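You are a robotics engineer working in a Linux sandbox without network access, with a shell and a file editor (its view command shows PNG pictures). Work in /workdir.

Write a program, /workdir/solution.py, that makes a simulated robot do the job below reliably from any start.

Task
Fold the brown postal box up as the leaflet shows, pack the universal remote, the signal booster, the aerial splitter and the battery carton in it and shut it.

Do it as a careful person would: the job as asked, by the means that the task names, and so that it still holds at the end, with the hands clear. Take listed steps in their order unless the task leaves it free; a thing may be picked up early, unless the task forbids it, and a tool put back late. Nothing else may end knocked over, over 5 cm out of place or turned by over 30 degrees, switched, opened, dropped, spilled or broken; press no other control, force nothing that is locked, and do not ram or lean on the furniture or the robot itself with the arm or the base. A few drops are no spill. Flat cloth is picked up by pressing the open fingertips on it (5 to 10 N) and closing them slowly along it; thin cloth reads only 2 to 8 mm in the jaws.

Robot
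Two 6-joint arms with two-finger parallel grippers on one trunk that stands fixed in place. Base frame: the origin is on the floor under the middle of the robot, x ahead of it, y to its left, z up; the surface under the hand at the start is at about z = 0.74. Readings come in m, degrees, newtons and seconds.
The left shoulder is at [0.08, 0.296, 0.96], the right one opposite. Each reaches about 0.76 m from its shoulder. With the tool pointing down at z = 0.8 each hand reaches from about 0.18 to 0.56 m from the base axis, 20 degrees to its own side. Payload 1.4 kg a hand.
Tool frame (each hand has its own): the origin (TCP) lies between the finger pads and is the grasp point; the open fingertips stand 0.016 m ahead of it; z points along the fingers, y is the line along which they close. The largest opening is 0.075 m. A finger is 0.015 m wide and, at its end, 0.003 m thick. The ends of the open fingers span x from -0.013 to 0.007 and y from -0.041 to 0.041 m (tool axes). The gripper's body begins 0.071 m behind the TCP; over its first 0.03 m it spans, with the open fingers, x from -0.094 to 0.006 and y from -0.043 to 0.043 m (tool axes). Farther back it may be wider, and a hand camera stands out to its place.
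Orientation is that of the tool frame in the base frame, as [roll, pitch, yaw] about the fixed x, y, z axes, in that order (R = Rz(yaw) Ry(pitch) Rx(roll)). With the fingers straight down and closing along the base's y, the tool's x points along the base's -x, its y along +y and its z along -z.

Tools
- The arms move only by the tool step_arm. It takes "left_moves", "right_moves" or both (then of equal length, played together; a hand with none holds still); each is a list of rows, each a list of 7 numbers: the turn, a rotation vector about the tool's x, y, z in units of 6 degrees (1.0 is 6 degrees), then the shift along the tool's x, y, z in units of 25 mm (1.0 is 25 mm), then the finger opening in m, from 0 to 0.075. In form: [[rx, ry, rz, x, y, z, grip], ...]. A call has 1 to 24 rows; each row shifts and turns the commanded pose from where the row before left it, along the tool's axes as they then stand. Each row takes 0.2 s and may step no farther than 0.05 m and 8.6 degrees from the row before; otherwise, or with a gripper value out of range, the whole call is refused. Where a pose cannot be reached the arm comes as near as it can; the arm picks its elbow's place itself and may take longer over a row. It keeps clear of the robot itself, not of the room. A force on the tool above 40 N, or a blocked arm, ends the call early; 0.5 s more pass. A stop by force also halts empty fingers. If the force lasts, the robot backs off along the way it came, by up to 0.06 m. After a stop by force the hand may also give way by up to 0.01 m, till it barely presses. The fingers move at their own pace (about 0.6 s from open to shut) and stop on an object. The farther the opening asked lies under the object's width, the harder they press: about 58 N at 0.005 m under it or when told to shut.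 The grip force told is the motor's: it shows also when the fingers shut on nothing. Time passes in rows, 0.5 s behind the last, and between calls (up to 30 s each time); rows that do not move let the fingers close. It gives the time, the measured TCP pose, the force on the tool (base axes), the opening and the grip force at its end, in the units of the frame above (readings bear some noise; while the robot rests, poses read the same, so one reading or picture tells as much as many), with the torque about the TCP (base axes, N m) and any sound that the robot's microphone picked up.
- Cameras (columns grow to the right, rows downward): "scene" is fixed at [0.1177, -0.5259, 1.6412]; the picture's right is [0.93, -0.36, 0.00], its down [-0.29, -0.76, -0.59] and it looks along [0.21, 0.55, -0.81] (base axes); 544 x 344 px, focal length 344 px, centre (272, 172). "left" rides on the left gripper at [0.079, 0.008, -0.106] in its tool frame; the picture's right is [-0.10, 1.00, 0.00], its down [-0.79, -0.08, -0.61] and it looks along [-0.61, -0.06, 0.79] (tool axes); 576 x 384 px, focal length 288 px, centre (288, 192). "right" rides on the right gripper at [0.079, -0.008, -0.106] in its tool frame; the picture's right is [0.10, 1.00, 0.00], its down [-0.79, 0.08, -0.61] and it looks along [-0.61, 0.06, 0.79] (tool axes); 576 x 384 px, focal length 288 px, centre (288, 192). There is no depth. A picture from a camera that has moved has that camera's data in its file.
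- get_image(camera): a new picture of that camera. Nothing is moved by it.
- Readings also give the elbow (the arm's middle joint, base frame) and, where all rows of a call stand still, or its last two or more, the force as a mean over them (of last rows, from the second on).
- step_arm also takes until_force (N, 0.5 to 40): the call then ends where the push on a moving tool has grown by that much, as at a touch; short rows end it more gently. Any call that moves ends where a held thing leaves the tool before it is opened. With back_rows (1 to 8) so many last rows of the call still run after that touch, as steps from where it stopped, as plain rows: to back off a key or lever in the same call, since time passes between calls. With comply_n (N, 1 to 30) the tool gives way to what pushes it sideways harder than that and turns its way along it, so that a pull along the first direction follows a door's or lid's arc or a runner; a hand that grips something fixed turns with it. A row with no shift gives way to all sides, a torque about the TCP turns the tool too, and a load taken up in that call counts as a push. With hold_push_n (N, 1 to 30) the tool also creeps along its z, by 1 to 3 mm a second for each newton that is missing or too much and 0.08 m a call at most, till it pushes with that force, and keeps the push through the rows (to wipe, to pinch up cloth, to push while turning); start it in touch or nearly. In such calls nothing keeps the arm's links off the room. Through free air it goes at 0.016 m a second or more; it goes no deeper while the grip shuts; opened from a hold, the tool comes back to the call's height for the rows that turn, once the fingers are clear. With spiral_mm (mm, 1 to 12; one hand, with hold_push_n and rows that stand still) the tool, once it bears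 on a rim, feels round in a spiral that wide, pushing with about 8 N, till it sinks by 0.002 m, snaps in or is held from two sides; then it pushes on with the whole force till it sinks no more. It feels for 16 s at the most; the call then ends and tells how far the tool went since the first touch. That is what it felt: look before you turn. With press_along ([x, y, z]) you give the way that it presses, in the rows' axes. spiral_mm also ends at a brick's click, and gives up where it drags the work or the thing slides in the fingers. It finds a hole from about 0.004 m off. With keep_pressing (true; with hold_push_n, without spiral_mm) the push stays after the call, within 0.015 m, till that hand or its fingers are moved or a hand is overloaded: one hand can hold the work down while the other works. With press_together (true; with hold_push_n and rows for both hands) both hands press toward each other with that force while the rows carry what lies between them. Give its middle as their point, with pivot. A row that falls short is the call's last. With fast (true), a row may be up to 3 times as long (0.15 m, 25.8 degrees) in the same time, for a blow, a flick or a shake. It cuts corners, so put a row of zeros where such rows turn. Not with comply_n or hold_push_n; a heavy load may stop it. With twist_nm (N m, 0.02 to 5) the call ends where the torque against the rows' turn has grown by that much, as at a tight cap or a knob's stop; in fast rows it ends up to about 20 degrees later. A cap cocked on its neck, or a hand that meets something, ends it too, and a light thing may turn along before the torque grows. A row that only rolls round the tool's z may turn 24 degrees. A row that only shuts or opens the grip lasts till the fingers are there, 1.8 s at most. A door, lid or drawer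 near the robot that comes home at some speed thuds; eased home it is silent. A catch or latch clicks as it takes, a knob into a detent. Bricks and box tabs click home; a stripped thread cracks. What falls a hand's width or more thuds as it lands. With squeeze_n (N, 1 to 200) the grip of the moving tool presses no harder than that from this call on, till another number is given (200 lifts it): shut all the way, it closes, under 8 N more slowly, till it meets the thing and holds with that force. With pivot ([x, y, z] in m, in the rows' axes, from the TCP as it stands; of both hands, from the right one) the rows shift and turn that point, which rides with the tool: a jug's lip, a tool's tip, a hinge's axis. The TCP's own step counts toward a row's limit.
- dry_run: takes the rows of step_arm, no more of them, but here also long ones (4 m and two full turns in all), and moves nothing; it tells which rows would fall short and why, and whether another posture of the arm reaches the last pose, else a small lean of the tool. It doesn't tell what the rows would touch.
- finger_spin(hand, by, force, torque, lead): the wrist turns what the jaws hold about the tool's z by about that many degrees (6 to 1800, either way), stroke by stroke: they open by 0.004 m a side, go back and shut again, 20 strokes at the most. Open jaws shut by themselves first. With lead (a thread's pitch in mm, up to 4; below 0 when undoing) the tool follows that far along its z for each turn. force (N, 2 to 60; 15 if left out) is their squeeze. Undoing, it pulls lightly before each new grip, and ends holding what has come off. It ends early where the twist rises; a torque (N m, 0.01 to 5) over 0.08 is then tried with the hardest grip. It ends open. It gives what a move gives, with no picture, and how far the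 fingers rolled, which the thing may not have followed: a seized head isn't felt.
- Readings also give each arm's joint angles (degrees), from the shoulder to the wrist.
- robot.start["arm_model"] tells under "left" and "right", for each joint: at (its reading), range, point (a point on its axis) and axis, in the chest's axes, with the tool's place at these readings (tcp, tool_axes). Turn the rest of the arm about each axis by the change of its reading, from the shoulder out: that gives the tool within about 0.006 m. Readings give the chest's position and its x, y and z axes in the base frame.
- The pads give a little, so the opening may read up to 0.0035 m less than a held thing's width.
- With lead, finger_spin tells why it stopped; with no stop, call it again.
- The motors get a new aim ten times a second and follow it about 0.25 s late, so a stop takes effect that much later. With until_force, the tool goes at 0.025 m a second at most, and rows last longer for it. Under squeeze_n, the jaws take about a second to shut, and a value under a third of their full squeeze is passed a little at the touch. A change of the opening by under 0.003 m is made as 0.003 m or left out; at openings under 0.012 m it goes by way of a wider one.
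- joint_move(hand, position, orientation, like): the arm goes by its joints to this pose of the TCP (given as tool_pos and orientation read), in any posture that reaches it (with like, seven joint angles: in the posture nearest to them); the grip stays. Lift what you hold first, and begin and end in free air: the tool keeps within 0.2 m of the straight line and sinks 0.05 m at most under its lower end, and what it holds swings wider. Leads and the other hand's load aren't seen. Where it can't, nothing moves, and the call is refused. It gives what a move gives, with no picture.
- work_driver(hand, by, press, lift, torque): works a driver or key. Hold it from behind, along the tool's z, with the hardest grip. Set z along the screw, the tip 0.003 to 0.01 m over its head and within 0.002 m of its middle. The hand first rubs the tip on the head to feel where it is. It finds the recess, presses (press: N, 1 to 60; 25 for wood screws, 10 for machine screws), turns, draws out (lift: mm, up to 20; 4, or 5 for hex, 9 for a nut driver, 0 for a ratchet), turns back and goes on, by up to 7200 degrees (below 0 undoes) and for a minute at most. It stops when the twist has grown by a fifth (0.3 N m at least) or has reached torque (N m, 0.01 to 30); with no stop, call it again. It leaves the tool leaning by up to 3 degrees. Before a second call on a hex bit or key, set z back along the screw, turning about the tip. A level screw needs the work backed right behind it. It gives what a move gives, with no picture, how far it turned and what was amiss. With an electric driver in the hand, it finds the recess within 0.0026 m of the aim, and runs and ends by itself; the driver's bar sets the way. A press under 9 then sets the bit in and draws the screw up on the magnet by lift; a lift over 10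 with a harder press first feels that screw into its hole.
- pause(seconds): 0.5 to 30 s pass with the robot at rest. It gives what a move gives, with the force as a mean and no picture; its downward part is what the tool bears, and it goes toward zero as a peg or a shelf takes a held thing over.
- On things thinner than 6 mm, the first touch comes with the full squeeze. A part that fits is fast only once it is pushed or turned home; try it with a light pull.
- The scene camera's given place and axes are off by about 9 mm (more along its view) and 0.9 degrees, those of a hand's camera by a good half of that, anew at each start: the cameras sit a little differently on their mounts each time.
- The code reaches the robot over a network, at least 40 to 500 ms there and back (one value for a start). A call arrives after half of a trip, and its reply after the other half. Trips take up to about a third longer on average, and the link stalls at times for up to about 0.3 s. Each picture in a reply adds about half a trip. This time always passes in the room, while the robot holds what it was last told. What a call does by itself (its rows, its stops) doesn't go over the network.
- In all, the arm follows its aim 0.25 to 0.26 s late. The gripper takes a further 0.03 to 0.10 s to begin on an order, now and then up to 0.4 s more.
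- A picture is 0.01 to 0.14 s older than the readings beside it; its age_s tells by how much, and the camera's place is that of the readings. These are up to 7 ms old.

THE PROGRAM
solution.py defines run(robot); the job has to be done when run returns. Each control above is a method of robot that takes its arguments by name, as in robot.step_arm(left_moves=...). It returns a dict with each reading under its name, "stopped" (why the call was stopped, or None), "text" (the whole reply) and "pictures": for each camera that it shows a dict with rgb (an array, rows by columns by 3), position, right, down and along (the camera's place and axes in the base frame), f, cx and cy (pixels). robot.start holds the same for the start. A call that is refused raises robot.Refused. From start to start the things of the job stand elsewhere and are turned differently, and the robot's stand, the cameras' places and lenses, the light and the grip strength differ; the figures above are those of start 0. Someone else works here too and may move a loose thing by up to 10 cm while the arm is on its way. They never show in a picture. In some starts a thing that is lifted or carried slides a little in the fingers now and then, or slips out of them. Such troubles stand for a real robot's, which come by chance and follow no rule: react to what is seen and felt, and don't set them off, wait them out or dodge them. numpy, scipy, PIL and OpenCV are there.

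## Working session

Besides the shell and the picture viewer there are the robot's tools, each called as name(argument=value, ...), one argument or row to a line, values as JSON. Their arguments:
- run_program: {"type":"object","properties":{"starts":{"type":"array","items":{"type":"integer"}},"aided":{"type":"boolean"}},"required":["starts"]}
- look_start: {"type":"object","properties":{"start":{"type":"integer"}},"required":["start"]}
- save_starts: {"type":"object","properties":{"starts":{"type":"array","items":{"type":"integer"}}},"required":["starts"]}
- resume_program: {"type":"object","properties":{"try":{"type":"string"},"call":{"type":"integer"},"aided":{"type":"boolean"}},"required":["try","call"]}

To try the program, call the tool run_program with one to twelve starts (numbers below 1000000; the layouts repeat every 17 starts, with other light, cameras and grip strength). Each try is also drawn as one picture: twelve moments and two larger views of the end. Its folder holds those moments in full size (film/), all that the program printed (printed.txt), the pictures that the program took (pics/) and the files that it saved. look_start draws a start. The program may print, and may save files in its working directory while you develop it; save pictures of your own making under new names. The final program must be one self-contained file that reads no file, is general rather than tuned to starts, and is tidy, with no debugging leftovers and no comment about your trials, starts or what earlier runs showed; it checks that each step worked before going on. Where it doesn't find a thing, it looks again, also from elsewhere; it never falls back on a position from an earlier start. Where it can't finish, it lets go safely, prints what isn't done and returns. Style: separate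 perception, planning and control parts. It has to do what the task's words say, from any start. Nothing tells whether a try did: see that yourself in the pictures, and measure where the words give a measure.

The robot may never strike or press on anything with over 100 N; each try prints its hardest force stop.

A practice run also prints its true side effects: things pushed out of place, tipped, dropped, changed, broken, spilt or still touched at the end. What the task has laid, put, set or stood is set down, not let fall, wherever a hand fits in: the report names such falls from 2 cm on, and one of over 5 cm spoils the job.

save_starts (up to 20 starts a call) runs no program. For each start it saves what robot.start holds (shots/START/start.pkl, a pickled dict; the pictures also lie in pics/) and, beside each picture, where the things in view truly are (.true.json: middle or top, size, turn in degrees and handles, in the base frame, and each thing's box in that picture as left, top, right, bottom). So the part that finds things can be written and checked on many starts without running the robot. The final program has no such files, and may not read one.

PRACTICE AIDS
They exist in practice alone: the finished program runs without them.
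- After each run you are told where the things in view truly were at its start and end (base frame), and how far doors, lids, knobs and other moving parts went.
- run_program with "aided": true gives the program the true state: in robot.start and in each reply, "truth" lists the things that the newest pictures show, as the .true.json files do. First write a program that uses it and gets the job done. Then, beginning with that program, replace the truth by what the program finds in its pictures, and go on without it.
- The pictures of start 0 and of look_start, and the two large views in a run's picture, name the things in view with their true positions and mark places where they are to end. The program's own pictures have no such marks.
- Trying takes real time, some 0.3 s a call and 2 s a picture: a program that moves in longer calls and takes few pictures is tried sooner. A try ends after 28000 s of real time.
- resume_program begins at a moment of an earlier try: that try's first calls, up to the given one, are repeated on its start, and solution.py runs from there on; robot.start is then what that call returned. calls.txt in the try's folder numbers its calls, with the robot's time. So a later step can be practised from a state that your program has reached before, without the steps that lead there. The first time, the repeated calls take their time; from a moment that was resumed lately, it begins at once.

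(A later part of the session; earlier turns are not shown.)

```bash
cd /workdir && sed -n 1,340p src/folding.py
```

```text
from handling import *

# ======================================================================================================================
# Steps: folding the box
# ======================================================================================================================


class Hold:
    """A shut hand that presses the box down at a spot while the other one works."""

    def __init__(self, w, arm, spot, tilt=32, push=20):
        self.w, self.arm, self.spot, self.push = w, arm, spot, push
        self.R = tool(EX, EY if arm is w.front_hand else -EY, tilt)

    def at(self, height, push=0.0):
        return self.w.aim(self.spot + vec(z=height), self.R, grip=0, force=vec(z=-push))

    def press(self):
        self.w.move({self.arm: self.at(12)})
        self.w.move({self.arm: [self.at(3), self.at(3, self.push)]}, step=0.006)

    def ease(self):
        self.w.move({self.arm: [self.at(3), self.at(12)]}, step=0.01)

    def __enter__(self):
        self.w.travel({self.arm: self.at(75)})
        self.press()
        return self

    def __exit__(self, trouble, *_):
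        if trouble is None:
            self.ease()
            back = -0.04 * self.at(0).T[:3, 2] * [1, 1, 0]
            self.w.move({self.arm: [self.at(70), Aim(shifted(self.at(100).T, back))]})


def slide_box(w, goal, push=10):
    """Slides the box over the table under one fingertip of each hand."""
    spots = {w.front_hand: (vec(22, -32, 3), tool(EX, EY, 25)), w.lid_hand: (vec(20, 190, 3), tool(EX, -EY, 20))}
    if w.packed:
        spots = {w.front_hand: (vec(20, 105, 3), tool(EX, EY, 22)), w.lid_hand: (vec(20, 245, 3), tool(EX, -EY, 22))}

    def aims(frame, height=0, force=0.0, ahead=None):
        result = {}
        for arm, (spot, R) in spots.items():
            place = apply(frame, (spot + vec(z=height)) * MM)
            drag = 0 if ahead is None else 0.6 * unit(apply(ahead, spot * MM) - place + 1e-9)
            result[arm] = w.aim(apply(inv(w.box), place) / MM, w.box[:3, :3].T @ goal[:3, :3] @ R, grip=0)
            result[arm].force = force * (drag - EZ)
        return result

    def through(*stages):
        return {arm: [stage[arm] for stage in stages] for arm in spots}

    w.rise(*spots)
    w.travel(aims(w.box, 75), rest=2)
    w.look(w.lid_hand)
    start, (distance, angle) = w.box, gap(w.box, goal)
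    shares = np.linspace(0, 1, int(max(distance / 0.012, angle / 3)) + 2)[1:]
    w.move(aims(start, 9))
    w.move(through(aims(start), aims(start, force=push)), step=0.006)
    way = [aims(blend(start, goal, t), 0, push, blend(start, goal, t + 0.01)) for t in shares]
    w.move(through(*way), step=0.015, rest=2)
    w.move(through(aims(goal, force=push), aims(goal), aims(goal, 9)), step=0.01)
    w.move(aims(goal, 140), rest=2)
    w.box = goal
    try:
        w.look(w.lid_hand, slide=(0.01, 2.5))
    except Trouble:
        find_box_again(w)


def bring_box(w, goal):
    """Slides the box to a place. The fingertips slip on it, so they are led a little beyond."""
    middle, lost = vec(20, 80) * MM, vec()
    for slid in range(6):
        distance, angle = gap(w.box, goal)
        if max(distance / 0.016, angle / 5) < (1.8 if w.packed else 0.75 if slid else 1):
            return
        centre, way = apply(goal, middle), unit(apply(goal, middle) - apply(w.box, middle) + 1e-9)
        turn = rot(EZ, np.clip(0.45 * wrap(heading(goal[:, 1]) - heading(w.box[:, 1])), -10, 10))
        target = pose(centre - turn @ centre + way * np.clip(0.55 * lost @ way, 0, 0.012), turn) @ goal
        slide_box(w, target)
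        lost = apply(target, middle) - apply(w.box, middle)
    if gap(w.box, goal)[0] > 0.03 or gap(w.box, goal)[1] > 8:
        raise Trouble('the box does not slide to its place')


def lift_edge(w, arm, name, edge, inward, along, top=24):
    """Gives a flat panel a first bend: one finger pins the card down, the other pinches its edge and rolls it up."""
    def at(roll, opening, grip, force, z=3, inset=72):
        R = tool(along, -inward, roll)
        return w.aim(edge + inward * (inset - outward) + vec(z=z), R, pad(R, -inward, (opening + 3) * MM), grip * MM,
                     vec(z=-force))

    pinching = ((-3.4, 73, 72), (-2.8, 71, 69), (-2.2, 70, 66), (-1.6, 70, 63), (-1, 70, 60), (0, 70, 57), (2, 70, 0),
                (5, 69, 0))
    for dip, outward in ((0.8, 0), (2, 0), (0.8, 2.5), (0, 2.5)):      # the outer finger must land beside the edge
        w.travel({arm: at(-3, 75, 75, 0, 75, 74)})
        for z in (16, 10):
            w.move({arm: at(-3, 75, 75, 0, z, 74)}, rest=2)
            w.look(arm)
        w.move({arm: [at(-3, 75, 75, 0, inset=74), at(-4 - dip, 75, 75, 20, inset=74)]}, step=0.004)
        push = 29 + np.clip(21 - arm.force[2], -9, 5)
        w.move({arm: at(-4 - dip, 75, 75, push, inset=74)}, step=0.004)
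        w.move({arm: [at(roll - dip, opening, grip, push) for roll, opening, grip in pinching]}, squeeze_n=15)
        span = np.clip(arm.opening / MM, 55, 69)
        w.move({arm: [at(roll, span - roll ** 2 / 150, 0, push, inset=72 - (69 - span) / 2)
                      for roll in np.linspace(7, top, int(top / 4))]})
        slipped = arm.opening < 0.05
        w.move({arm: [at(top, 70, 75, push / 2, 3, 70), at(top, 75, 75, 0, 3, 70), at(top - 5, 75, 75, 0, 12, 68),
                      at(20, 75, 75, 0, 22, 70), at(28, 75, 75, 0, 20, 100)]}, rest=2, squeeze_n=200)
        w.expect({name: 0}, 5)
        w.look(arm, [{name: angle} for angle in (0, 12, 26)], slide=(0.008, 2.0) if slipped else (0.002, 0.7))
        if w.folds[name] > (9 if slipped else 6):
            return
    raise Trouble(f'the edge of the {name} does not come up')


class Panel:
    """A side, a wing or the flap: a panel that is raised by a finger's pad and bent well past its angle."""

    def __init__(self, w, name, arm, hinge, inward, depth, along):
        self.w, self.name, self.arm = w, name, arm
        self.hinge, self.inward, self.depth, self.along = hinge, inward, depth, along
        self.R = tool(along, inward, 8) if name == 'flap' else tool(along, 8 * inward - 15 * along, 17)
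        self.point = pad(self.R, inward)

    def start(self):
        """The first bend, unless the panel has it already."""
        edge = self.hinge - self.inward * self.depth - self.along * (0 if self.name == 'flap' else 7)
        if self.w.folds[self.name] <= 6:
            lift_edge(self.w, self.arm, self.name, edge, self.inward, self.along)
        else:
            self.w.travel({self.arm: self.beside(self.w.folds[self.name], -60, 9)})

    def beside(self, angle, overlap, back=0.0, push=0.0):
        """The pad on the panel's edge, its end reaching `overlap` below it."""
        c, s = cos_sin(angle)
        out, up = self.depth * c + 1.5 * s + back, 1.5 + max(self.depth * s - overlap, 0.5)
        place = self.hinge - self.inward * out + vec(z=up)
        return self.w.aim(place, self.R, self.point, OPEN, self.inward * push)

    def on(self, angle, push=0.0, back=0.0):
        """The finger on the panel's outer face."""
        spot = (self.hinge - self.inward * (self.depth - 11))[:2]
        place, normal = against(self.name, {**self.w.folds, self.name: angle}, spot, self.R, self.point)
        return self.w.aim(place - back * normal, self.R, self.point, OPEN, normal * push)

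    def ready(self):
        if self.w.folds[self.name] < 45:
            self.w.move({self.arm: self.beside(self.w.folds[self.name], -15, 9)})

    def bend(self, angle, push, rest):
        """Raises the panel, bends it to that angle for `rest` rows and lets it spring back."""
        w, arm, start = self.w, self.arm, self.w.folds[self.name]
        if start < 70:
            w.move({arm: [self.beside(start, -15, 9), self.beside(start, 0, 9)]}, rest=2)
            w.look(arm)
            start = w.folds[self.name]
            overlap = min(14, self.depth * cos_sin(start)[1] - 1)
            w.move({arm: self.beside(start, overlap + 2, 7)}, rest=2)
            way = [self.beside(start, overlap + 2, 2), self.beside(start, overlap, 0, 4)]
            way += [self.beside(a, np.interp(a, [start, start + 40], [overlap, 14]), 0, 4)
                    for a in np.arange(start + 7, 80, 9)]
        else:
            w.move({arm: self.beside(start - 10, -20, 10)})
            way = [self.beside(start - 10, 14, 10)]
        pushes = (4, 6, push) if start < 70 else (0, 2, push)      # a crease that has been bent before is softer
        way += [self.on(a, np.interp(a, [90, 135, max(angle, 136)], pushes)) for a in np.linspace(90, angle, 8)]
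        w.move({arm: way}, step=0.012, rest=rest)
        w.move({arm: [self.on(angle - 10, 0, 3), self.beside(max(angle - 50, 78), -12, 2)]}, step=0.01)
        w.move({arm: self.beside(90, -45)})

    def measure(self, expected):
        """The panel's angle, from where its top edge stands out against the table."""
        w, above = self.w, self.hinge + self.inward * 45 + self.along * 10 + vec(z=100)
        w.travel({self.arm: w.aim(above, tool(self.along), grip=OPEN)}, rest=2)
        w.expect({self.name: expected}, 8)
        w.look(self.arm, [{self.name: angle} for angle in (expected, 60, 30, 8)], slide=(0.002, 0.7))
        return w.folds[self.name]


def raise_side(w, s):
    side = Panel(w, named('side', s), w.front_hand, vec(s * 101.5, -25), vec(-s), 49.3, -EY)
    w.travel({w.lid_hand: w.aim(vec(20, 150, 110), tool(EX, -EY, 32), grip=0)})
    side.start()
    side.ready()
    with Hold(w, w.lid_hand, vec(10, 55)):
        for angle, push, rest in ((156, 20, 14), (160, 25, 20), (163, 28, 24)):
            side.bend(angle, push, rest)
            w.expect({named('front ear', s): -33, named('back ear', s): -33}, 8)
            if side.measure(87) > 82:
                return
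    raise Trouble(f'the {side.name} does not stay up')


def ear_name(s, end):
    return named('front ear' if end < 0 else 'back ear', s)


def fold_ear(w, s, end, top=160):
    """Sweeps an ear round into the box with the outer finger's pad; the inner finger passes wide of its end."""
    name, side = ear_name(s, end), named('side', s)
    arm, spot = (w.front_hand, vec(20, 60)) if end < 0 else (w.lid_hand, vec(22, -32))

    def at(angle, up=0.0, push=0.0):
        lean = np.interp(angle, [50, 150], [5, -14])
        lean += np.interp(angle, [30, 70, 110, 150], [0, 1, 1, 0]) * (90 - w.folds[side])
        R = rot(EY, s * lean) @ tool(end * EY, -end * EY, 38)
        opening = np.interp(angle, [-30, 10], [0.065, 0.042])
        point = pad(R, vec(-s), opening)
        touch = (s * 116, end * np.interp(angle, [10, 60, 110, 150], [122, 117, 117, 121]))
        place, normal = against(name, {**w.folds, name: angle}, touch, R, point)
        return w.aim(place + vec(z=up), R, point, opening, normal * push)

    def measure():
        w.travel({arm: at(95, 70)}, rest=2)
        shot = w.look(arm, [{name: angle} for angle in (88, 45, 10, -33)])
        w.expect({name: find_fold(shot, inv(w.box) @ shot.camera, w.folds, name, np.arange(-44, 125, 3))}, 3)

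    def sweep():
        first = max(w.folds[name] - 25, -55)
        angles = np.r_[np.arange(first + 15, 100, 14), np.linspace(100, top, 6)]
        w.travel({arm: at(first, 60)}, rest=2)
        w.look(arm)
        way = [at(first)] + [at(a, push=np.interp(a, [-40, 0, 160], [0, 1.5, 3])) for a in angles]
        w.move({arm: way}, step=0.015, rest=3)
        w.move({arm: [at(top - back, up) for back, up in ((15, 5), (35, 12), (55, 25), (65, 70))]}, step=0.02)
        w.expect({side: w.folds[side] - 4, name: 10}, 5)

    w.rise(arm)
    w.travel({arm: w.aim(vec(0, end * 170, 120), tool(end * EY, -end * EY, 20))})
    with Hold(w, w.other(arm), spot):
        if w.folds[name] > 0:
            measure()
        for _ in range(3):
            if w.folds[name] <= 72:
                sweep()
                measure()
        w.rise(arm)
    if w.folds[name] <= 72:
        raise Trouble(f'the {name} does not stay in')


def square_side(w, arm, s):
    """Nudges a side, which the ears have drawn outward, upright again."""
    R = tool(EY, -EY, 30)

    def at(x, z, push=0.0):
        return w.aim(vec(s * x, 25, z), R, pad(R, vec(-s), 0.04), 0.04, vec(-s * push))

    w.move({arm: [at(122, 85), at(122, 33)]})
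    w.move({arm: [at(108, 33), at(101, 33, 3)]}, step=0.008, rest=3)
    w.move({arm: [at(118, 33), at(118, 85)]})
    w.expect({named('side', s): 88}, 4)


def square_sides(w):
    arm = w.lid_hand
    view = w.aim(vec(0, 90, 170), tool(EY), grip=OPEN)
    w.travel({arm: view})
    with Hold(w, w.front_hand, vec(22, -30)):
        todo = (1, -1)
        for _ in range(3):
            for s in todo:
                square_side(w, arm, s)
            w.travel({arm: view}, rest=2)
            w.look(arm)
            todo = [s for s in (1, -1) if w.folds[named('side', s)] < 84]
            if not todo:
                return
    raise Trouble('the sides lean outward')


FRONT_STATES = [dict(front=front, rim=rim, inner=inner) for front, rim, inner in (
    (0, 0, 0), (0, 5, 9), (25, 8, 12), (45, 15, 20), (50, 40, 15), (52, 51, 64), (70, 60, 80), (89, 90, 89))]


def at_front(w, y, z, tilt, opening, force=(0, 0, 0), grip=None, x=12):
    """The front hand with the end of its inner finger at y, z."""
    R = tool(EX, EY, tilt)
    return w.aim(vec(x, y, z), R, pad(R, -EY, opening * MM), opening * MM if grip is None else grip, force)


def scoop_front(w, arm, opening):
    """Gets a fingertip under the front wall's free end and raises the wall, opening the jaws. Returns the way back."""
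    def rising(angle, back=0.0, up=0.0, push=0.0):
        T = panel_poses({**w.folds, 'front': angle})['inner']
        _, y, z = apply(T, vec(0, -162 + 4 * (opening > 0), -6) * MM) / MM
        tilt, wide = np.interp(angle, [30, 90], [35, 44 if opening else 22]), np.interp(angle, [45, 88], [0, opening])
        return at_front(w, y - back, max(z, 2) + up, tilt, wide, T[:3, 2] * push)

    start = max(w.folds['front'] - 10, 0)
    w.move({arm: [rising(start, 42, 50), rising(start, 38, 6)]}, rest=2)
    w.look(arm)
    way = [rising(start, 33), rising(start, 13)] + [rising(a, push=2.5) for a in np.linspace(start + 10, 88, 9)]
    w.move({arm: way}, step=0.015, rest=1)
    return [rising(70), rising(50), rising(32, 10), rising(32, 15, 60)]


def crease_rim(w, arm):
    """Takes the inner wall and the rim between the pads and turns them together, so that the rim's own crease gives."""
    def at(rim, back=0.0, grip=0.0):
        poses = panel_poses({**w.folds, 'front': 47, 'rim': rim})
        return w.aim(apply(poses['rim'], vec(12, -132.5 - back, 1.5) * MM) / MM, tool(EX, EY, 43 - rim), grip=grip,
                     force=-poses['front'][:3, 2] * np.interp(rim, [10, 40], [0, 3]))

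    w.move({arm: at(10, 72, 0.05)}, rest=2)
    w.expect({'front': 41, 'rim': w.folds['rim'] + 2, 'inner': w.folds['inner'] + 3}, 4)
    w.look(arm)
    w.move({arm: [at(10, 10, 0.05), at(10, 0, 0.03), at(10, 0, 0.016)]}, step=0.015, rest=1)
    w.move({arm: at(10)}, rest=3)
    w.move({arm: [at(rim) for rim in np.linspace(16, 64, 9)]}, rest=3)
    w.move({arm: [at(45), at(30), at(30, 0, 0.04)]}, rest=2)
    w.move({arm: at(30, 75, 0.04)})
    w.expect({'front': 40, 'rim': 28, 'inner': 9}, 5)


def roll_front(w, arm):
    """Raises the front wall and, with the outer finger against it, rolls its upper part over the ears."""
    def rolling(angle, outer):
        (c, s), off = cos_sin(angle), np.interp(angle, [0, 90], [5, 1.5])
        y, z = -79 + 29 * s - off * c, 53 + 29 * c + off * s
        span = y - outer, z - 37
        return at_front(w, y, z, heading(span), np.hypot(*span), vec(0, c, -s) * 5 + vec(y=2))

    if w.folds['rim'] < 20:
        w.move({arm: scoop_front(w, arm, 0)})
        crease_rim(w, arm)
    scoop_front(w, arm, 56)
    rows = ((30, -108), (45, -96), (60, -88), (75, -86), (86, -86))
    w.move({arm: [rolling(*row) for row in rows if row[0] > w.folds['rim'] + w.folds['inner'] - 5]}, step=0.006, rest=1)


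def right_front(w, arm):
    """Pushes a front wall that is rolled over, but has sprung outward, upright between the open fingers."""
    def at(angle, up=0.0, push=0.0):
        (c, s), (across, rise) = cos_sin(angle), 75 * np.array(cos_sin(36))
        return at_front(w, -81.7 - 34 * c - 3 * s + across, 34 * s + rise + up, 36, 75, vec(y=push))
```

```bash
cd /workdir && sed -n 340,680p src/folding.py
```

```text
        return at_front(w, -81.7 - 34 * c - 3 * s + across, 34 * s + rise + up, 36, 75, vec(y=push))

    start = max(w.folds['front'] - 22, 15)
    w.move({arm: [at(start, 50), at(start)]}, rest=2)
    way = [at(a, 0, 4) for a in np.linspace(start + 15, 90, 6)] + [at_front(w, -46, 66, 32, 47, (0, 2, -2))]
    w.move({arm: way}, step=0.01, rest=1)


def tuck_front(w, arm):
    """Folds the inner wall down between the fingers."""
    at = partial(at_front, w)
    w.move({arm: [at(-46, 50, 22, 44, (0, 0, -5)), at(-46, 40, 16, 40, (0, 0, -5))]}, step=0.004, rest=1)
    if arm.force[2] > 18:
        raise Trouble('the inner wall does not fold down')
    w.move({arm: [at(-46, 25, 8, 38, (0, 0, -4)), at(-47, 10, 0, 36, (0, 0, -2))]}, step=0.005, rest=2)
    w.move({arm: [at(-55, 10, 0, 28), at(-61, 10, 0, 22)]}, step=0.003, rest=2)


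def around_wall(w, wall, z, opening, push=0.0, grip=None, x=12):
    """The front hand's fingers on both sides of the double wall, whose middle is at y = wall."""
    return at_front(w, wall + opening / 2, z, 0, opening, (0, 0, -push), grip, x)


def feel_wall(w, arm, wall):
    """Clamps the double wall for a moment and returns where its middle is."""
    w.move({arm: around_wall(w, wall, 11, 9.8, grip=0)}, step=0.003, rest=5)
    if not 0.005 < arm.opening < 0.012:
        raise Trouble('the double wall is not between the fingers')
    wall = apply(inv(w.box), apply(arm.pose(), TIP))[1] / MM
    let_go(w, arm, 0.017)
    return wall


def force_tabs(w, arm, hold, wall):
    """For stiff creases: the jaws guide the tabs over their slots, then the other hand bears on the wall's top.

    The first press, with loose jaws, softens the crease. The guiding grip must be light, or it holds the tabs up.
    """
    around = partial(around_wall, w, wall, 14, x=-45)
    top, between = Hold(w, hold.arm, vec(70, wall - 9, 51), tilt=73, push=18), w.aim(vec(50, 0, 75), tool(EX, -EY, 50))
    w.move({arm: around(17)}, step=0.01, rest=2)
    hold.ease()
    w.move({hold.arm: [between, top.at(30)]}, rest=2)
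    for guide in (None, 9, 9.5, 8.5, 9.5):
        if guide:
            w.move({arm: around(guide)}, rest=4)
        top.press()
        for opening, push in ((guide, 22), (guide, 26), (14, 29)):
            if guide and w.clicks < 2:
                w.move({arm: around(opening), hold.arm: top.at(2, push)}, step=0.005, rest=4)
        if apply(hold.arm.pose(), TIP)[2] < TABLE + 0.015:
            raise Trouble('the finger has slipped off the front wall')
        top.ease()
        if w.clicks >= 2:
            break
    w.move({hold.arm: [top.at(30), between]})
    hold.press()
    let_go(w, arm, 0.022)
    if w.clicks < 2:
        raise Trouble('the tabs of the front wall do not click home')


def lock_front(w, arm, hold):
    """Strokes the double wall's tabs down into their slots and presses them home from above."""
    def on_top(z, push=0.0):
        return w.aim(vec(12, wall + 4.5, z), tool(unit(EX + EY)), grip=0, force=vec(z=-push))

    wall = feel_wall(w, arm, -78.3)
    around = partial(around_wall, w, wall)
    w.move({arm: around(18, 17)}, rest=1)
    w.move({arm: around(18, 9.8, grip=0)}, rest=7, squeeze_n=14)
    w.move({arm: around(9, 9.8, 20, grip=0)}, step=0.003, rest=3)
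    w.move({arm: around(11, 9.8, grip=0)}, rest=1)
    let_go(w, arm, 0.022 if w.clicks >= 2 else 0.017)
    if w.clicks < 2:
        force_tabs(w, arm, hold, wall)
        w.move({arm: around(11, 22)}, step=0.015, rest=2)
        wall = feel_wall(w, arm, wall)
    w.move({arm: [around_wall(w, wall, z, 22) for z in (12, 72)]}, step=0.015, rest=2)
    w.move({arm: on_top(68)}, rest=2)
    w.move({arm: [on_top(54), on_top(52, 12), on_top(52, 30)]}, step=0.004, rest=3)
    w.move({arm: [on_top(54), on_top(72)]}, rest=1)
    w.rise(arm)


def front_is_locked(w):
    return w.clicks >= 2 and w.folds['front'] > 80 and w.folds['rim'] + w.folds['inner'] > 165


def fold_front(w):
    arm = w.front_hand
    if front_is_locked(w):
        return
    w.clicks = 0
    w.travel({w.lid_hand: w.aim(vec(20, 150, 110), tool(EX, -EY, 32), grip=0)})
    if w.folds['front'] + w.folds['rim'] + w.folds['inner'] <= 6:
        lift_edge(w, arm, 'inner', vec(18, -185.3), EY, EX, top=33)
    w.travel({arm: at_front(w, -190, 45 + 90 * cos_sin(w.folds['front'])[1], 30, 0)})
    with Hold(w, w.lid_hand, vec(20, 15)) as hold:
        (roll_front if w.folds['rim'] + w.folds['inner'] < 80 else right_front)(w, arm)
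        tuck_front(w, arm)
        lock_front(w, arm, hold)
    w.expect(dict.fromkeys(('side+', 'side-', 'front ear+', 'front ear-'), 89), 2)
    w.expect(FRONT_STATES[-1], 3)
    stand_by(w, w.lid_hand)
    look_over(w, arm, -20, FRONT_STATES[-4:])
    if not front_is_locked(w):
        raise Trouble('the tabs of the front wall are not home')


# ======================================================================================================================
# Steps: the back wall and the lid's own panels
# ======================================================================================================================

BACK_STATES = [dict(back=back, lid=lid) for back, lid in ((40, 12), (36, 32), (22, 14), (5, 4))]


def scoop(w, y, z, tilt=45):
    """The lid hand's shut fingers, pointing toward the box from behind."""
    return w.aim(vec(0, y, z), tool(EX, -EY, tilt), grip=0)


def under_lid(w, back, lid, spot, tilt=45, push=1.0):
    """Those fingers on the outer face of the back wall, the lid or its flap, for these fold angles."""
    R, name = tool(EX, -EY, tilt), 'flap' if spot > 284 else 'lid' if spot > 131 else 'back'
    place, normal = against(name, {**w.folds, 'back': back, 'lid': lid}, (0, spot), R, TIP)
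    return w.aim(place, R, grip=0, force=normal * push)


def back_is_raised(w):
    """Let go, a back wall that has stood upright springs back to a little under half of that."""
    return w.folds['back'] > 32


def lid_is_down(w):
    return w.folds['back'] + w.folds['lid'] < 22


def lift_lid(w, arm):
    """Lifts the lid by its flap and lets it down again, which leaves it far enough off the table for a finger."""
    lifting = [under_lid(w, *row) for row in ((6, 6, 305), (14, 13, 303, 48), (22, 20, 302, 52), (29, 26, 302, 55))]
    w.move({arm: scoop(w, 350, 12)}, rest=2)
    w.look(arm)
    w.move({arm: [scoop(w, 340, 6), scoop(w, 316, 7), *lifting]}, step=0.02, rest=6)
    w.move({arm: [*lifting[-2::-1], scoop(w, 305, 7)]}, step=0.025)


def push_back_wall(w, arm):
    """Runs a fingertip down the rising lid and pushes the back wall upright.

    The hand lies flat and lifts the lid only as far as it must, or the lid's crease gives instead of the wall's.
    """
    rows = ((13, 7, 262), (22, 14, 262, 52), (31, 21, 258, 59), (33, 21, 205, 64), (36, 18, 155, 64, 2),
            (42, 13, 133, 64, 4), (52, 10, 122, 62, 6), (65, 10, 122, 58, 6), (78, 10, 122, 55, 7), (90, 10, 122, 55, 8))
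    w.move({arm: [scoop(w, 275, 6)] + [under_lid(w, *row) for row in rows]}, step=0.02, rest=8)
    w.move({arm: [under_lid(w, 65, 10, 122, 58), scoop(w, 140, 35, 62), scoop(w, 220, 70, 58), scoop(w, 300, 110)]},
           step=0.025)


def raise_back(w):
    arm = w.lid_hand
    if w.folds['flap'] <= 8:
        lift_edge(w, arm, 'flap', vec(15, 325), -EY, EX, top=28)
    w.travel({arm: scoop(w, 355, 50)})
    with Hold(w, w.front_hand, vec(20, 0)):
        lift_lid(w, arm)
        push_back_wall(w, arm)
    w.expect(BACK_STATES[0], 8)
    stand_by(w, arm)
    look_over(w, w.front_hand, 40, BACK_STATES)
    if not back_is_raised(w):
        raise Trouble('the back wall has not come up')


def lay_lid(w):
    """The back wall springs half open by itself. The lid is laid on the table, to have its own panels folded there."""
    def astride_crease(tilt, up=0.0, push=0.0):
        R = tool(EX, EY, tilt)
        return w.aim(vec(40, 50, 3 + up), R, pad(R, EY), OPEN, vec(z=-push))

    arm = w.front_hand
    w.travel({arm: astride_crease(36, 70)}, rest=2)
    w.look(arm)
    w.move({arm: [astride_crease(36, 12), astride_crease(36), astride_crease(36, 0, 8)]}, step=0.012)
    w.move({arm: [astride_crease(tilt, 0, 12) for tilt in (30, 24, 18, 12)]}, rest=2)
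    w.travel({w.lid_hand: scoop(w, 205, 170, 20)})
    with Hold(w, w.lid_hand, vec(15, 205), tilt=20, push=15):
        w.move({arm: astride_crease(12, 0, 12)}, rest=23)
    w.move({arm: [astride_crease(12), astride_crease(12, 15), astride_crease(20, 100)]}, step=0.02)
    stand_by(w, arm)
    w.expect(BACK_STATES[-1], 4)
    look_over(w, w.lid_hand, 150, BACK_STATES)
    if not lid_is_down(w):
        raise Trouble('the lid does not lie down')


def fold_lid_panel(w, panel, attempts, expected, least):
    if w.doubts[panel.name] and panel.measure(expected) > least:      # an earlier attempt has left it up
        return
    w.travel({w.front_hand: w.aim(vec(15, 60, 130), tool(EX, EY, 32), grip=0)})
    panel.start()
    panel.ready()
    with Hold(w, w.front_hand, vec(15, 150)):
        for attempt in attempts:
            panel.bend(*attempt)
            if panel.measure(expected) > least:
                break
    w.expect(BACK_STATES[-1], 4)      # the lid comes up a little once it is let go
    if w.folds[panel.name] <= least:
        raise Trouble(f'the {panel.name} does not stay up')


def fold_wing(w, s):
    wing = Panel(w, named('wing', s), w.lid_hand, vec(s * 96.8, 238), vec(-s), 41.6, EY)
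    fold_lid_panel(w, wing, ((165, 11, 10), (168, 14, 18), (172, 18, 24)), 95, 91)


def fold_flap(w):
    """The flap is left short of square: it then presses on the front wall from inside and keeps the lid shut."""
    flap = Panel(w, 'flap', w.lid_hand, vec(15, 283.5), -EY, 41.5, EX)
    fold_lid_panel(w, flap, ((128, 6, 6), (134, 6, 8), (142, 7, 10)), 68, 60)


# ======================================================================================================================
# Steps: shutting the lid
# ======================================================================================================================

LID_STATES = [dict(back=back, lid=lid, flap=flap) for back, lid, flap in (
    (88, 92, 88), (86, 84, 80), (80, 65, 68), (65, 50, 68), (50, 40, 68), (32, 22, 66), (16, 12, 66), (4, 6, 66))]


def swing_lid(w, arm):
    """Swings the lid up by a wing and back, which leaves it far enough off the table for a finger to get under it."""
    def at(angle, grip, up=0):
        back = np.interp(angle, [0, 20, 50, 90], [0, 13, 32, 54])
        wing = panel_poses({**w.folds, 'back': back, 'lid': angle - back})['wing+']
        return w.aim(apply(wing, vec(116, 228, 1.5) * MM) / MM + vec(z=up), tool(EY, -EY, 34 - angle), grip=grip)

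    w.travel({arm: at(0, 0.04, 50)}, rest=2)
    w.look(arm)
    w.move({arm: [at(0, 0.04), at(0, 0)]}, rest=4)
    w.move({arm: [at(a, 0) for a in np.linspace(6, 52, 8)]}, step=0.025, rest=3)
    w.move({arm: [at(a, 0) for a in np.linspace(52, 20, 5)] + [at(20, 0.04)]}, step=0.025, rest=3)
    w.move({arm: at(20, 0.04, 90)}, rest=1)
    w.expect({'back': 13, 'lid': 7}, 4)
    w.expect({'wing+': w.folds['wing+'] - 3}, 4)


def sweep_lid(w, arm):
    """Gets under the lid and sweeps it over: the back wall comes upright and the lid hangs over the box."""
    rows = [(13, 7, 262), (22, 13, 262), (32, 18, 262), (43, 24, 260), (56, 28, 255), (68, 28, 235), (78, 30, 215),
            (85, 37, 212), (88, 47, 212), (88, 58, 212)]
    way = [under_lid(w, *row) for row in rows if row[0] + row[1] > min(w.folds['back'] + w.folds['lid'] - 35, 90)]
    w.travel({arm: scoop(w, 318, 140)}, rest=1)
    if len(way) == len(rows):
        way = [scoop(w, y, z) for y, z in ((312, 40), (305, 7), (275, 6))] + way
    w.move({arm: way}, step=0.025, rest=1)
    w.expect({'back': 89}, 2)
    w.expect({'lid': 55}, 5)


def astride(w, lid, flap, lever=28, push=(0, 0), up=0.0):
    """One finger's end on the lid and the other's on the flap, for these fold angles."""
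    poses = panel_poses({**w.folds, 'back': 88.5, 'lid': lid, 'flap': flap})
    upper, lower = (apply(poses[name], vec(0, y) * MM) / MM + vec(z=up)
                    for name, y in (('lid', 263.5), ('flap', 283.5 + lever)))
    span = upper - lower
    R = tool(EX, EY, heading(span[1:]))
    return w.aim(upper - span / 2, R, grip=np.linalg.norm(span) * MM, force=(0, push[0], -push[1]))


def steady_lid(w, arm):
    """Sets one finger on the lid, which the other hand holds half shut, and the other in front of the flap."""
    w.look(arm)
    way = [astride(w, 55, 60, 38, up=25)] + [astride(w, lid, 60, 33, (0, 1)) for lid in (56, 61, 66)]
    w.move({arm: way}, step=0.01, rest=2)
    w.expect({'lid': 66}, 4)


def behind_box(w, y, z, push=0.0):
    return w.aim(vec(0, y, z), tool(EX, -EY, 22), force=vec(z=-push))


def back_box(w, arm):
    """Stands a finger on the table behind the back wall, so that the box cannot slide away."""
    at, off_lid = partial(behind_box, w), shifted(arm.pose(), w.box[:3, :3] @ vec(0, 0.08, 0.02))
    w.move({arm: [Aim(off_lid), at(135, 70), at(116, 22)]}, rest=2)
    w.look(arm)
    w.move({arm: [at(95, 7), at(80, 5), at(80, 0), at(80, 0, 20)]}, step=0.008, rest=1)


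def tuck_flap(w, arm):
    """Bends the flap in, lowers it behind the front wall, lets it go and presses the lid home."""
    at = partial(astride, w)
    bending = ((68, 0), (78, 1), (88, 2.5), (98, 4), (108, 5), (120, 6))
    lowering = ((70, 120, 28, (6, 1.5)), (74, 118, 27, (6, 1.5)), (78, 116, 25, (6, 2)), (80.5, 112, 21, (6, 3)),
                (83, 106, 16, (6, 4)))
    releasing = ((83.5, 75, 18, (2, 4)), (84, 45, 26, (0, 4)), (85, 20, 36, (0, 4)))
    w.move({arm: [at(66, flap, 28, (push, 1)) for flap, push in bending]}, step=0.006, rest=3)
    for rows in (lowering, releasing):
        w.move({arm: [at(*row) for row in rows]}, step=0.008, rest=2)
    for push in (4, 4, 8):
        w.move({arm: [at(88, 20, 38, (0, 4)), at(92, 20, 38, (0, push))]}, step=0.006, rest=4)
        if arm.pose()[2, 3] < at(92, 20, 38).T[2, 3] + 0.005:
            break
        w.move({arm: at(82, 20, 38)}, step=0.006, rest=2)
    w.move({arm: [at(92, 20, 38, up=up) for up in (5, 30, 90)]}, step=0.015)


def shut_lid(w):
    front, back = w.front_hand, w.lid_hand
    stand_by(w, back)
    rim = Hold(w, front, vec(0, -79.5, 49), tilt=42, push=14)
    w.travel({front: rim.at(50)}, rest=2)
    w.look(front)
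    rim.press()
    if w.folds['back'] + w.folds['lid'] < 9:
        swing_lid(w, back)
    sweep_lid(w, back)
    upright = tool(EX, EY, 25)
    w.move({front: [rim.at(3), w.aim(rim.spot + vec(0, -15, 12), rim.R), w.aim(vec(0, -125, 100), upright),
                    w.aim(vec(0, -110, 165), upright, grip=0.05)]}, step=0.025, rest=2)
    steady_lid(w, front)
    back_box(w, back)
    tuck_flap(w, front)
    w.move({back: [behind_box(w, y, z) for y, z in ((80, 0), (100, 12), (150, 110))]}, step=0.02)
    check_lid(w)


def check_lid(w):
    stand_by(w, *w.arms.values())
    w.expect(LID_STATES[0], 6)
    look_over(w, w.lid_hand, 40, LID_STATES)
    if w.folds['back'] < 80 or w.folds['back'] + w.folds['lid'] < 175:
        raise Trouble('the lid does not stay shut')
```

```bash
cd /workdir && cat src/planning.py src/models.py
```

```text
from control import *

# ======================================================================================================================
# Planning
# ======================================================================================================================

# ---- How the fingers meet the card -----------------------------------------------------------------------------------

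def tool(x, toward=None, tilt=0.0):
    """Fingers down with the tool's x along x, then tilted so that they point that much toward a level direction."""
    R = np.c_[x, np.cross(-EZ, x), -EZ]
    return R if toward is None else rot(np.cross(-EZ, unit(toward)), tilt) @ R


def gaze(x, y, z, facing=0.0, tilt=0.0, lean=0.0):
    """A tool pose whose camera looks toward a heading."""
    ahead = rot(EZ, facing)[:, 0]
    return pose([x, y, z], rot(ahead, lean) @ tool(-ahead, ahead, tilt))


def pad(R, facing, opening=OPEN):
    """The end of the finger whose pad faces that way, in the tool frame."""
    return vec(0, -np.sign(R[:, 1] @ facing) * opening / 2, TIP[2])


def finger_surface():
    """Points on the pad and the back of the finger on the +y side, with the jaws shut."""
    points = []
    for up in np.arange(0, 62, 2.0):
        thickness = np.interp(up, [0, 16, 36, 61], [3, 5, 11, 25])
        for x in np.linspace(-6 - up, 6.5, 7 + int(up / 2)):
            points += [(x, 0, 16 - up), (x, np.interp(x, [-6 - up, -6], [3, thickness]), 16 - up)]
    return np.array(points) * MM


FINGER = finger_surface()


def against(name, folds, spot, R, point):
    """Where a finger's end is when it touches a panel's outer face near a spot, and that face's inward normal."""
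    T = panel_poses(folds)[name]
    finger = np.vstack([FINGER * [1, side, 1] - TIP for side in ([np.sign(point[1])] if point[1] else [1, -1])])
    surface = finger @ (T[:3, :3].T @ R).T + vec(*spot) * MM
    depth = surface[within(PANELS[name][3], surface[:, :2]), 2].max()
    return apply(T, vec(*spot) * MM - depth * EZ) / MM, T[:3, 2]


# ---- Room on the table -----------------------------------------------------------------------------------------------

class Solid:
    """A box-shaped region, given by its frame and its lowest and highest corner in that frame."""

    def __init__(self, frame, low, high):
        self.frame, self.low, self.high = frame, np.array(low, float), np.array(high, float)

    def points(self, spacing=0.012):
        axes = [np.linspace(a, b, 2 + int((b - a) / spacing)) for a, b in zip(self.low, self.high)]
        grid = np.stack(np.meshgrid(*axes), -1).reshape(-1, 3)
        return apply(self.frame, grid[((grid == self.low) | (grid == self.high)).any(1)])

    def distance(self, points):
        local = apply(inv(self.frame), points)
        return np.linalg.norm(np.maximum(0, np.maximum(self.low - local, local - self.high)), axis=-1).min()


def clearance(solids, points):
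    return min((solid.distance(points) for solid in solids), default=1.0)


def thing_solid(name, place):
    size = THINGS[name].size
    return Solid(place, size * [-0.5, -0.5, 0], size * [0.5, 0.5, 1])


def card_solids(box, folds):
    return [Solid(box @ T, [*PANELS[name][3].min(0), 0], [*PANELS[name][3].max(0), CARD * MM])
            for name, T in panel_poses(folds).items()]


def leaflet_solids(foot):
    """The leaflet, which leans back from its foot, and the room behind it."""
    if foot is None:
        return []
    along = vec(*(foot[1] - foot[0]))
    frame = pose([*foot[0], TABLE], rot(EZ, heading(along) - 90) @ rot(EY, 30))
    return [Solid(frame, (0, -0.015, 0), (0.25, np.linalg.norm(along) + 0.015, 0.34))]


def work_zone(box):
    """Where the card lies and the hands come low while the box is folded."""
    return [Solid(box, vec(-x, low) * MM, vec(x, high, 30) * MM)
            for x, low, high in ((155, -140, 280), (100, -190, 326), (30, -235, 345))]


def swept_zone(frames):
    """Where the card passes as it slides through these frames, and the work zone at the last one."""
    way = [blend(a, b, t) for a, b in zip(frames, frames[1:]) for t in np.linspace(0, 1, 7)[1:]]
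    return [solid for frame in way for solid in card_solids(frame, FLAT)] + work_zone(frames[-1])


HAND_BODY = np.vstack([Solid(np.eye(4), vec(*low) * MM, vec(*high) * MM).points(0.02) for low, high in (
    ((-94, -60, -101), (6, 60, -71)), ((-80, -35, -200), (-9, 35, -101)), ((0, -25, -145), (98, 25, -100)))])
TRUNK = [Solid(np.eye(4), (-0.1, -0.47, 0.78), (0.168, 0.47, 0.862)),
         Solid(np.eye(4), (-0.1, -0.37, 0.86), (0.13, 0.37, 1.05))]


def hand_points(T, opening):
    finger = FINGER[::9] + vec(y=opening / 2)
    return apply(T, np.vstack([HAND_BODY, finger, finger * [1, -1, 1]]))


def obstacles(w, but=None):
    things = [thing_solid(name, place) for name, place in w.places.items() if name != but]
    return things + card_solids(w.box, w.folds) + leaflet_solids(w.leaflet) + TRUNK


def in_the_way(w, zone):
    """The things that the zone comes near to, and nearer than the card is now."""
    points = {name: thing_solid(name, place).points() for name, place in w.places.items() if name not in w.packed}
    card = card_solids(w.box, w.folds)
    return [name for name, own in points.items() if clearance(zone, own) < np.clip(clearance(card, own), 0.004, 0.016)]


def work_places(w):
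    """Two places for the box: one where the far side is within reach, and one for all the rest."""
    s = -np.sign(w.box[1, 1])

    def cost(frame, overhang, best):
        corners = np.vstack([solid.points(0.04) for solid in work_zone(frame)])
        return (200 * max(0, w.edge + overhang - frame[0, 3]) + 20 * np.linalg.norm(frame[:2, 3] * [1, s] - best)
                + 400 * max(0, 0.015 - clearance(leaflet_solids(w.leaflet), corners))
                + len(in_the_way(w, work_zone(frame))))

    far = [box_frame(x, s * y, -90 * s) for y in (0.05, 0.07, 0.09, 0.11) for x in np.arange(0.32, 0.332 + y / 2, 0.01)]
    near = [box_frame(x, s * y, -90 * s) for y in (0, 0.015, 0.03, 0.045) for x in np.arange(0.385, 0.42, 0.01)]
    return (min(far, key=lambda frame: cost(frame, 0.05, (0.34, 0.06))),
            min(near, key=lambda frame: cost(frame, 0.1, (0.395, 0.025))))


# ---- Grasps ----------------------------------------------------------------------------------------------------------

TILTS = (15, 10, 20, 5, 25, 0, 30, 35, -10, -20, -28)


class Grasp:
    """A way to take a thing: the arm, which way round, how far askew and tilted, and how wide the jaws stand."""

    def __init__(self, arm, turn, askew, tilt, opening):
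        self.arm, self.turn, self.askew, self.tilt, self.opening = arm, turn, askew, tilt, opening

    def at(self, place, back=0.0):
        x = place[:3, :3] @ rot(EZ, self.turn + self.askew)[:, 0]
        R = tool(x, -x, self.tilt)
        return pose(place[:3, 3] + vec(z=0.004 + back) - R @ TIP, R)

    def view(self, place):
        """The pose for a last look. A steeply tilted hand stands back, to get the thing's near end in the picture."""
        T = self.at(place, 0.045)
        return shifted(T, unit(T[:3, 0] * [1, 1, 0]) * 0.002 * max(0, self.tilt - 15))


def slot(w, name, turn, aside=0.0):
    """The thing's place in the box, turned so that the tool's x points toward the robot there."""
    x, y = THINGS[name].slot
    return pose(apply(w.box, vec(x + aside, y, CARD) * MM), rot(EZ, heading(w.box[:, 0]) - turn))


def on_card(w, place):
    return clearance(card_solids(w.box, w.folds), place[:3, 3]) < 0.004


def in_box(w, name, place):
    """Whether the thing lies between the walls."""
    corners = apply(inv(w.box) @ place, THINGS[name].seen)[:, :2] / MM
    return bool(((corners > (-100, -75)) & (corners < (100, 83))).all())


def under_wing(w, name):
    """Whether a packed thing reaches to where a wing of the lid comes down."""
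    return abs(apply(inv(w.box), w.places[name][:3, 3])[0]) + THINGS[name].size[0] / 2 > 94.5 * MM


def packing_tilts(w, name):
    """The tilts at which the hand fits between the walls and stays clear of the robot."""
    place = slot(w, name, 0, THINGS[name].nudge)
    return [tilt for tilt in TILTS
            if 5 <= tilt <= 25 and clearance(TRUNK, hand_points(Grasp(None, 0, 0, tilt, 0).at(place), 0)) > 0.006]


def plan_grasp(w, name, tilts=TILTS):
    """The least awkward grasp that is within reach and clear of all else, or None."""
    solids, best = obstacles(w, name), (np.inf, None)
    place, width = w.places[name], THINGS[name].size[1]
    room = 0.001 if on_card(w, place) else 0.006
    options = product(w.arms.values(), (0, 180), (0, -10, 10, -20, 20), tilts, (OPEN, width + 0.014))
    for arm, turn, askew, tilt, opening in options:
        cost = abs(askew) + abs(tilt - 15) / 3 + 10 * (opening < OPEN) + 30 * abs(place[1, 3] - shoulder(arm.name)[1])
        if cost >= best[0] or askew and opening < OPEN:
            continue
        grasp = Grasp(arm, turn, askew, tilt, opening)
        margin = min(joint_margin(arm.name, grasp.at(place, back)) for back in (0, 0.07))
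        if margin > 6 and all(clearance(solids, hand_points(grasp.at(place, up), opening)) > room for up in (0, 0.02)):
            best = min(best, (cost + max(0, 20 - margin), grasp), key=lambda option: option[0])
    return best[1]


def parking_place(w, name, grasp, zone):
    """The nearest free place on the table from which the same hand can pack the thing, or None."""
    s, here = SIDE[grasp.arm.name], w.places[name][:2, 3]
    others = [thing_solid(other, place) for other, place in w.places.items() if other != name]
    spots = product(np.arange(0.31, 0.55, 0.02), s * np.arange(0.24, 0.63, 0.02))
    for x, y in sorted(spots, key=lambda spot: np.linalg.norm(spot - here)):
        place = lying(x, y, 180 - grasp.turn)
        points = thing_solid(name, place).points(0.02)
        poses = [Grasp(None, grasp.turn, 0, tilt, 0).at(place) for tilt in (15, grasp.tilt)]
        cells = np.round((points[:, :2] - MAP_ORIGIN) / CELL).astype(int)
        if (w.table[cells[:, 0], cells[:, 1]].all() and clearance(zone, points) > 0.032
                and clearance(others + leaflet_solids(w.leaflet), points) > 0.045
                and all(joint_margin(grasp.arm.name, T) > 12 for T in poses)
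                and all(clearance(TRUNK, hand_points(T, 0)) > 0.006 for T in poses)):
            return place
    return None


def drawn_in(arm, T, radius=0.40):
    """The pose, moved toward the shoulder if it is farther out than where the hand can sweep clear of the leaflet."""
    out = (T[:3, 3] - shoulder(arm.name)) * [1, 1, 0]
    return shifted(T, -unit(out) * max(0, np.linalg.norm(out) - radius))


def viewpoint(arm, place, height, turn):
    """A pose from which the hand's camera has a good view of a place; close to the trunk it looks sideways."""
    out = (place[:3, 3] - shoulder(arm.name)) * [1, 1, 0]
    distance = np.linalg.norm(out)
    facing = np.copysign(max(abs(heading(out)), np.interp(place[0, 3], [0.23, 0.29], [70, 0])), out[1])
    x, y, _ = place[:3, 3] - rot(EZ, facing)[:, 0] * max(0.03, distance - 0.48)
    T = gaze(max(x, 0.28), y, TABLE + height, facing, np.interp(distance, [0.2, 0.5, 0.75], [0, 12, 38]))
    return T @ pose(vec(), rot(EZ, turn))


def helpful_shifts(w, arm, name):
    """The ways in which a thing can slide to where it is easier to reach and has more room, the best first."""
    place, home = w.places[name], shoulder(arm.name) * [1, 1, 0]
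    raised = [solid for solid in obstacles(w, name) if solid.points(1)[:, 2].max() > place[2, 3] + 0.002]
    points, spot = thing_solid(name, place).points(), place[:3, 3] * [1, 1, 0]

    def cost(shift):
        x, y, _ = spot + shift
        excess = (np.linalg.norm(spot + shift - home) - 0.48, 0.3 - x, abs(y) - 0.55,
                  0.04 - clearance(raised, points + shift))
        return np.maximum(excess, 0) @ [1, 1, 1, 3] + 0.1 * np.linalg.norm(shift)

    def free(shift):
        return all(clearance(raised, points + share * shift) > least for share in (0.3, 0.5, 0.75, 1))

    least = np.clip(clearance(raised, points) - 0.001, 0, 0.008)
    shifts = [rot(EZ, angle) @ unit(home - spot) * length
              for angle in range(0, 360, 30) for length in (0.035, 0.07, 0.11)]
    return sorted((shift for shift in shifts if cost(shift) < cost(vec()) and free(shift)), key=cost)


def plan_fetch(w, arm, name):
    """A shut finger's pose behind or on a thing, the shift that it gives it and its downward push; or None."""
    place, size, solids = w.places[name], THINGS[name].size, obstacles(w, name)
    out = unit((place[:3, 3] - shoulder(arm.name)) * [1, 1, 0])
    across = SIDE[arm.name] * np.cross(EZ, out)
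    for shift in helpful_shifts(w, arm, name)[:8]:
        way = unit(shift)
        rear = (size[:2] / 2 / np.maximum(np.abs(way @ place[:3, :2]), 1e-6)).min()
        for beyond in np.arange(0.022, -rear - 0.012, -0.005):
            height, push = (np.interp(beyond, [0.004, 0.022], ends) for ends in ([size[2], 0.006], [7, 2]))
            for tilt, x in product((20, 25, 10, 30, 0, 35, 40, 45, 50, 55, -15, -25), (across, -across, -out)):
                R = tool(x, out, tilt)
                T = pose(place[:3, 3] - way * (rear + beyond) + vec(z=height) - R @ TIP, R)
                end = shifted(T, shift + 0.025 * way)
                if (all(joint_margin(arm.name, P) > 2 for P in (T, shifted(T, vec(z=0.055)), end))
                        and all(clearance(solids, hand_points(P, 0)) > 0.0055 for P in (T, blend(T, end, 0.5), end))):
                    return T, shift, push
    return None
from geometry import *

# ======================================================================================================================
# Models of the arms, the box and the things to pack
# ======================================================================================================================

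TABLE = 0.74
SIDE = {'left': 1.0, 'right': -1.0}
UPPER_ARM, FOREARM, FOREARM_BEND, WRIST, HAND, HAND_OFFSET = 0.264, 0.2523, 13.76, 0.074, 0.167, 0.044
JOINT_LIMITS = np.array([[-148, 173], [-88, 118], [FOREARM_BEND + 15, 175], [-88, 88], [2, 178], [-118, 118]])
JOINT_STIFFNESS = np.array([300, 300, 300, 15, 15, 6.0])    # N m per radian
JOINT_GIVE = np.array([0, 1.2, 2.0, 5.0, 7.0, 8.0])         # degrees per m of the hand's lever
HAND_MASS_CENTRE = vec(-0.025, 0, -0.11)
OPEN = 0.075
TIP = vec(z=0.016)                                          # the end of the shut fingers in the tool frame


def shoulder(hand):
    return vec(0.06, 0.3 * SIDE[hand], 0.96)


def forward(hand, q):
    """The tool's pose for six joint angles."""
    s = SIDE[hand]
    base = rot(EZ, -s * q[0])
    wrist = base @ rot(EY, q[1] + q[2] + q[3])
    R = wrist @ rot(EX, -s * (q[4] - 90)) @ rot(EZ, -s * q[5])
    arm = 0.02 * EX + UPPER_ARM * rot(EY, q[1])[:, 2] + FOREARM * rot(EY, q[1] + q[2] - FOREARM_BEND)[:, 2]
    return pose(shoulder(hand) + base @ arm + WRIST * wrist[:, 2] + HAND * R[:, 2] + HAND_OFFSET * R[:, 0], R)


def inverse(hand, T):
    """The elbow-up joint angles for a tool pose, or None where it is too far."""
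    s, R = SIDE[hand], T[:3, :3]
    knuckle = T[:3, 3] - HAND * R[:, 2] - HAND_OFFSET * R[:, 0] - shoulder(hand)
    local = rot(EZ, -heading(knuckle)) @ R
    sideways = -np.degrees(np.arcsin(np.clip(local[1, 2], -1, 1)))
    pitch = np.degrees(np.arctan2(local[0, 2], local[2, 2])) % 360
    roll = heading(((rot(EY, pitch) @ rot(EX, sideways)).T @ local)[:, 0])
    up, out = knuckle[2] - WRIST * cos_sin(pitch)[0], np.hypot(*knuckle[:2]) - 0.02 - WRIST * cos_sin(pitch)[1]
    cosine = (out ** 2 + up ** 2 - UPPER_ARM ** 2 - FOREARM ** 2) / (2 * UPPER_ARM * FOREARM)
    if abs(cosine) > 1:
        return None
    bend = np.degrees(np.arccos(cosine))
    lean = heading((up, out)) - heading((UPPER_ARM + FOREARM * cosine, FOREARM * cos_sin(bend)[1]))
    elbow = bend + FOREARM_BEND
    return np.array([-s * heading(knuckle), lean, elbow, pitch - lean - elbow, 90 - s * sideways, -s * roll])


def joint_margin(hand, T):
    """How many degrees the joints stay from their limits at this pose."""
    q = inverse(hand, T)
    return -99.0 if q is None else min((q - JOINT_LIMITS[:, 0]).min(), (JOINT_LIMITS[:, 1] - q).min())


def jacobian(hand, q):
    T = forward(hand, q)
    moved = [forward(hand, q + 1e-3 * e) for e in np.eye(6)]
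    return np.array([np.r_[U[:3, 3] - T[:3, 3], np.radians(log_rot(U[:3, :3] @ T[:3, :3].T))]
                     for U in moved]).T / np.radians(1e-3)


def sag(hand, q):
    """By how many degrees the hand's weight bends each joint beyond its reading."""
    return JOINT_GIVE * (jacobian(hand, q).T @ np.r_[-EZ, np.cross(forward(hand, q)[:3, :3] @ HAND_MASS_CENTRE, -EZ)])


# The box frame has its origin under the middle of the floor, y toward the lid and x toward the robot, so it is
# left-handed where the lid lies to the robot's left. Places in it are given in mm. Panels marked + are the near ones.
CARD = 3.0


def blank_panels():
    """name: (parent, a point of its crease, the crease's axis, outline) on the flat blank, in m."""
    def both(half):
        return half + [(-x, y) for x, y in reversed(half)]

    panels = {
        'floor': (None, (0, 0), EX, both([(103, -81.7), (103, 81.6)])),
        'front': ('floor', (0, -81.7), -EX, both([(103, -130.7), (103, -81.7)])),
        'rim': ('front', (0, -130.7), -EX, both([(99, -137.5), (99, -130.7)])),
        'inner': ('rim', (0, -137.5), -EX,
                  both([(39, -185.3), (41, -188.3), (71, -188.3), (73, -185.3), (96.1, -185.3), (98.9, -137.5)])),
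        'back': ('floor', (0, 81.6), EX, both([(103, 81.6), (103, 130.6)])),
        'lid': ('back', (0, 130.6), EX, both([(96.8, 130.6), (96.8, 283.5)])),
        'flap': ('lid', (0, 283.5), EX, both([(92.7, 283.5), (80.8, 325)])),
    }
    for s, tag in ((1, '+'), (-1, '-')):
        for name, parent, (x, y), axis, outline in (
                ('side', 'floor', (101.5, 0), -s * EY, [(101.5, -78.3), (150.8, -78.3), (150.8, 78.3), (101.5, 78.3)]),
                ('front ear', 'side' + tag, (0, -78.3), -EX,
                 [(104, -139), (138.6, -139), (148.8, -118.7), (148.8, -78.3), (104, -78.3)]),
                ('back ear', 'side' + tag, (0, 78.3), EX,
                 [(104, 78.3), (149, 78.3), (149, 114.6), (138.9, 134.8), (104, 134.7)]),
                ('wing', 'lid', (96.8, 0), -s * EY,
                 [(96.8, 136), (112.6, 142.6), (125.5, 157.7), (138.4, 181.7), (138.4, 261.5), (96.8, 278.2)])):
            panels[name + tag] = (parent, (s * x, y), axis, [(s * u, v) for u, v in outline][::s])
    return {name: (parent, vec(*crease, CARD / 2) * MM, axis, np.array(outline) * MM)
            for name, (parent, crease, axis, outline) in panels.items()}


PANELS = blank_panels()
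FLAT = dict.fromkeys(PANELS, 0.0)


def named(panel, s):
    return panel + ('+' if s > 0 else '-')


def panel_poses(folds):
    """Where each panel's flat coordinates lie in the box frame, for the given fold angles."""
    poses = {}
    for name, (parent, crease, axis, _) in PANELS.items():
        R = rot(axis, folds[name])
        poses[name] = poses[parent] @ pose(crease - R @ crease, R) if parent else np.eye(4)
    return poses


def box_frame(x, y, lid_heading):
    """The box frame for the middle of the floor and the direction in which the lid lies."""
    toward_lid = rot(EZ, lid_heading)[:, 0]
    across = np.cross(toward_lid, EZ)
    return pose([x, y, TABLE], np.c_[across if across[0] < 0 else -across, toward_lid, EZ])


def block(x, y, low, high):
    return np.array([(i * x / 2, j * y / 2, z) for i in (-1, 1) for j in (-1, 1) for z in (low, high)]) * MM


def lying(x, y, yaw, level=TABLE):
    return pose([x, y, level], rot(EZ, yaw))


class Thing:
    """A thing to pack. The jaws close along its y; `seen` is the part with its colour, `slot` its place in the box."""

    def __init__(self, size, seen, squeeze, slot, nudge):
        self.size, self.seen, self.squeeze, self.slot, self.nudge = vec(*size) * MM, block(*seen), squeeze, slot, nudge


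THINGS = {
    'universal remote': Thing((140, 41, 19), (135, 40, 0, 18), 25, (0, -31), 0),
    'battery carton': Thing((31, 54, 16), (31, 54, 0, 16), 8, (18.5, 29), 0),
    'signal booster': Thing((92, 46, 22), (74, 46, 0, 22), 25, (-43, 29), -6),
    'aerial splitter': Thing((46, 48, 17), (20, 40, 16.5, 17), 25, (61, 25), 6),
}
```

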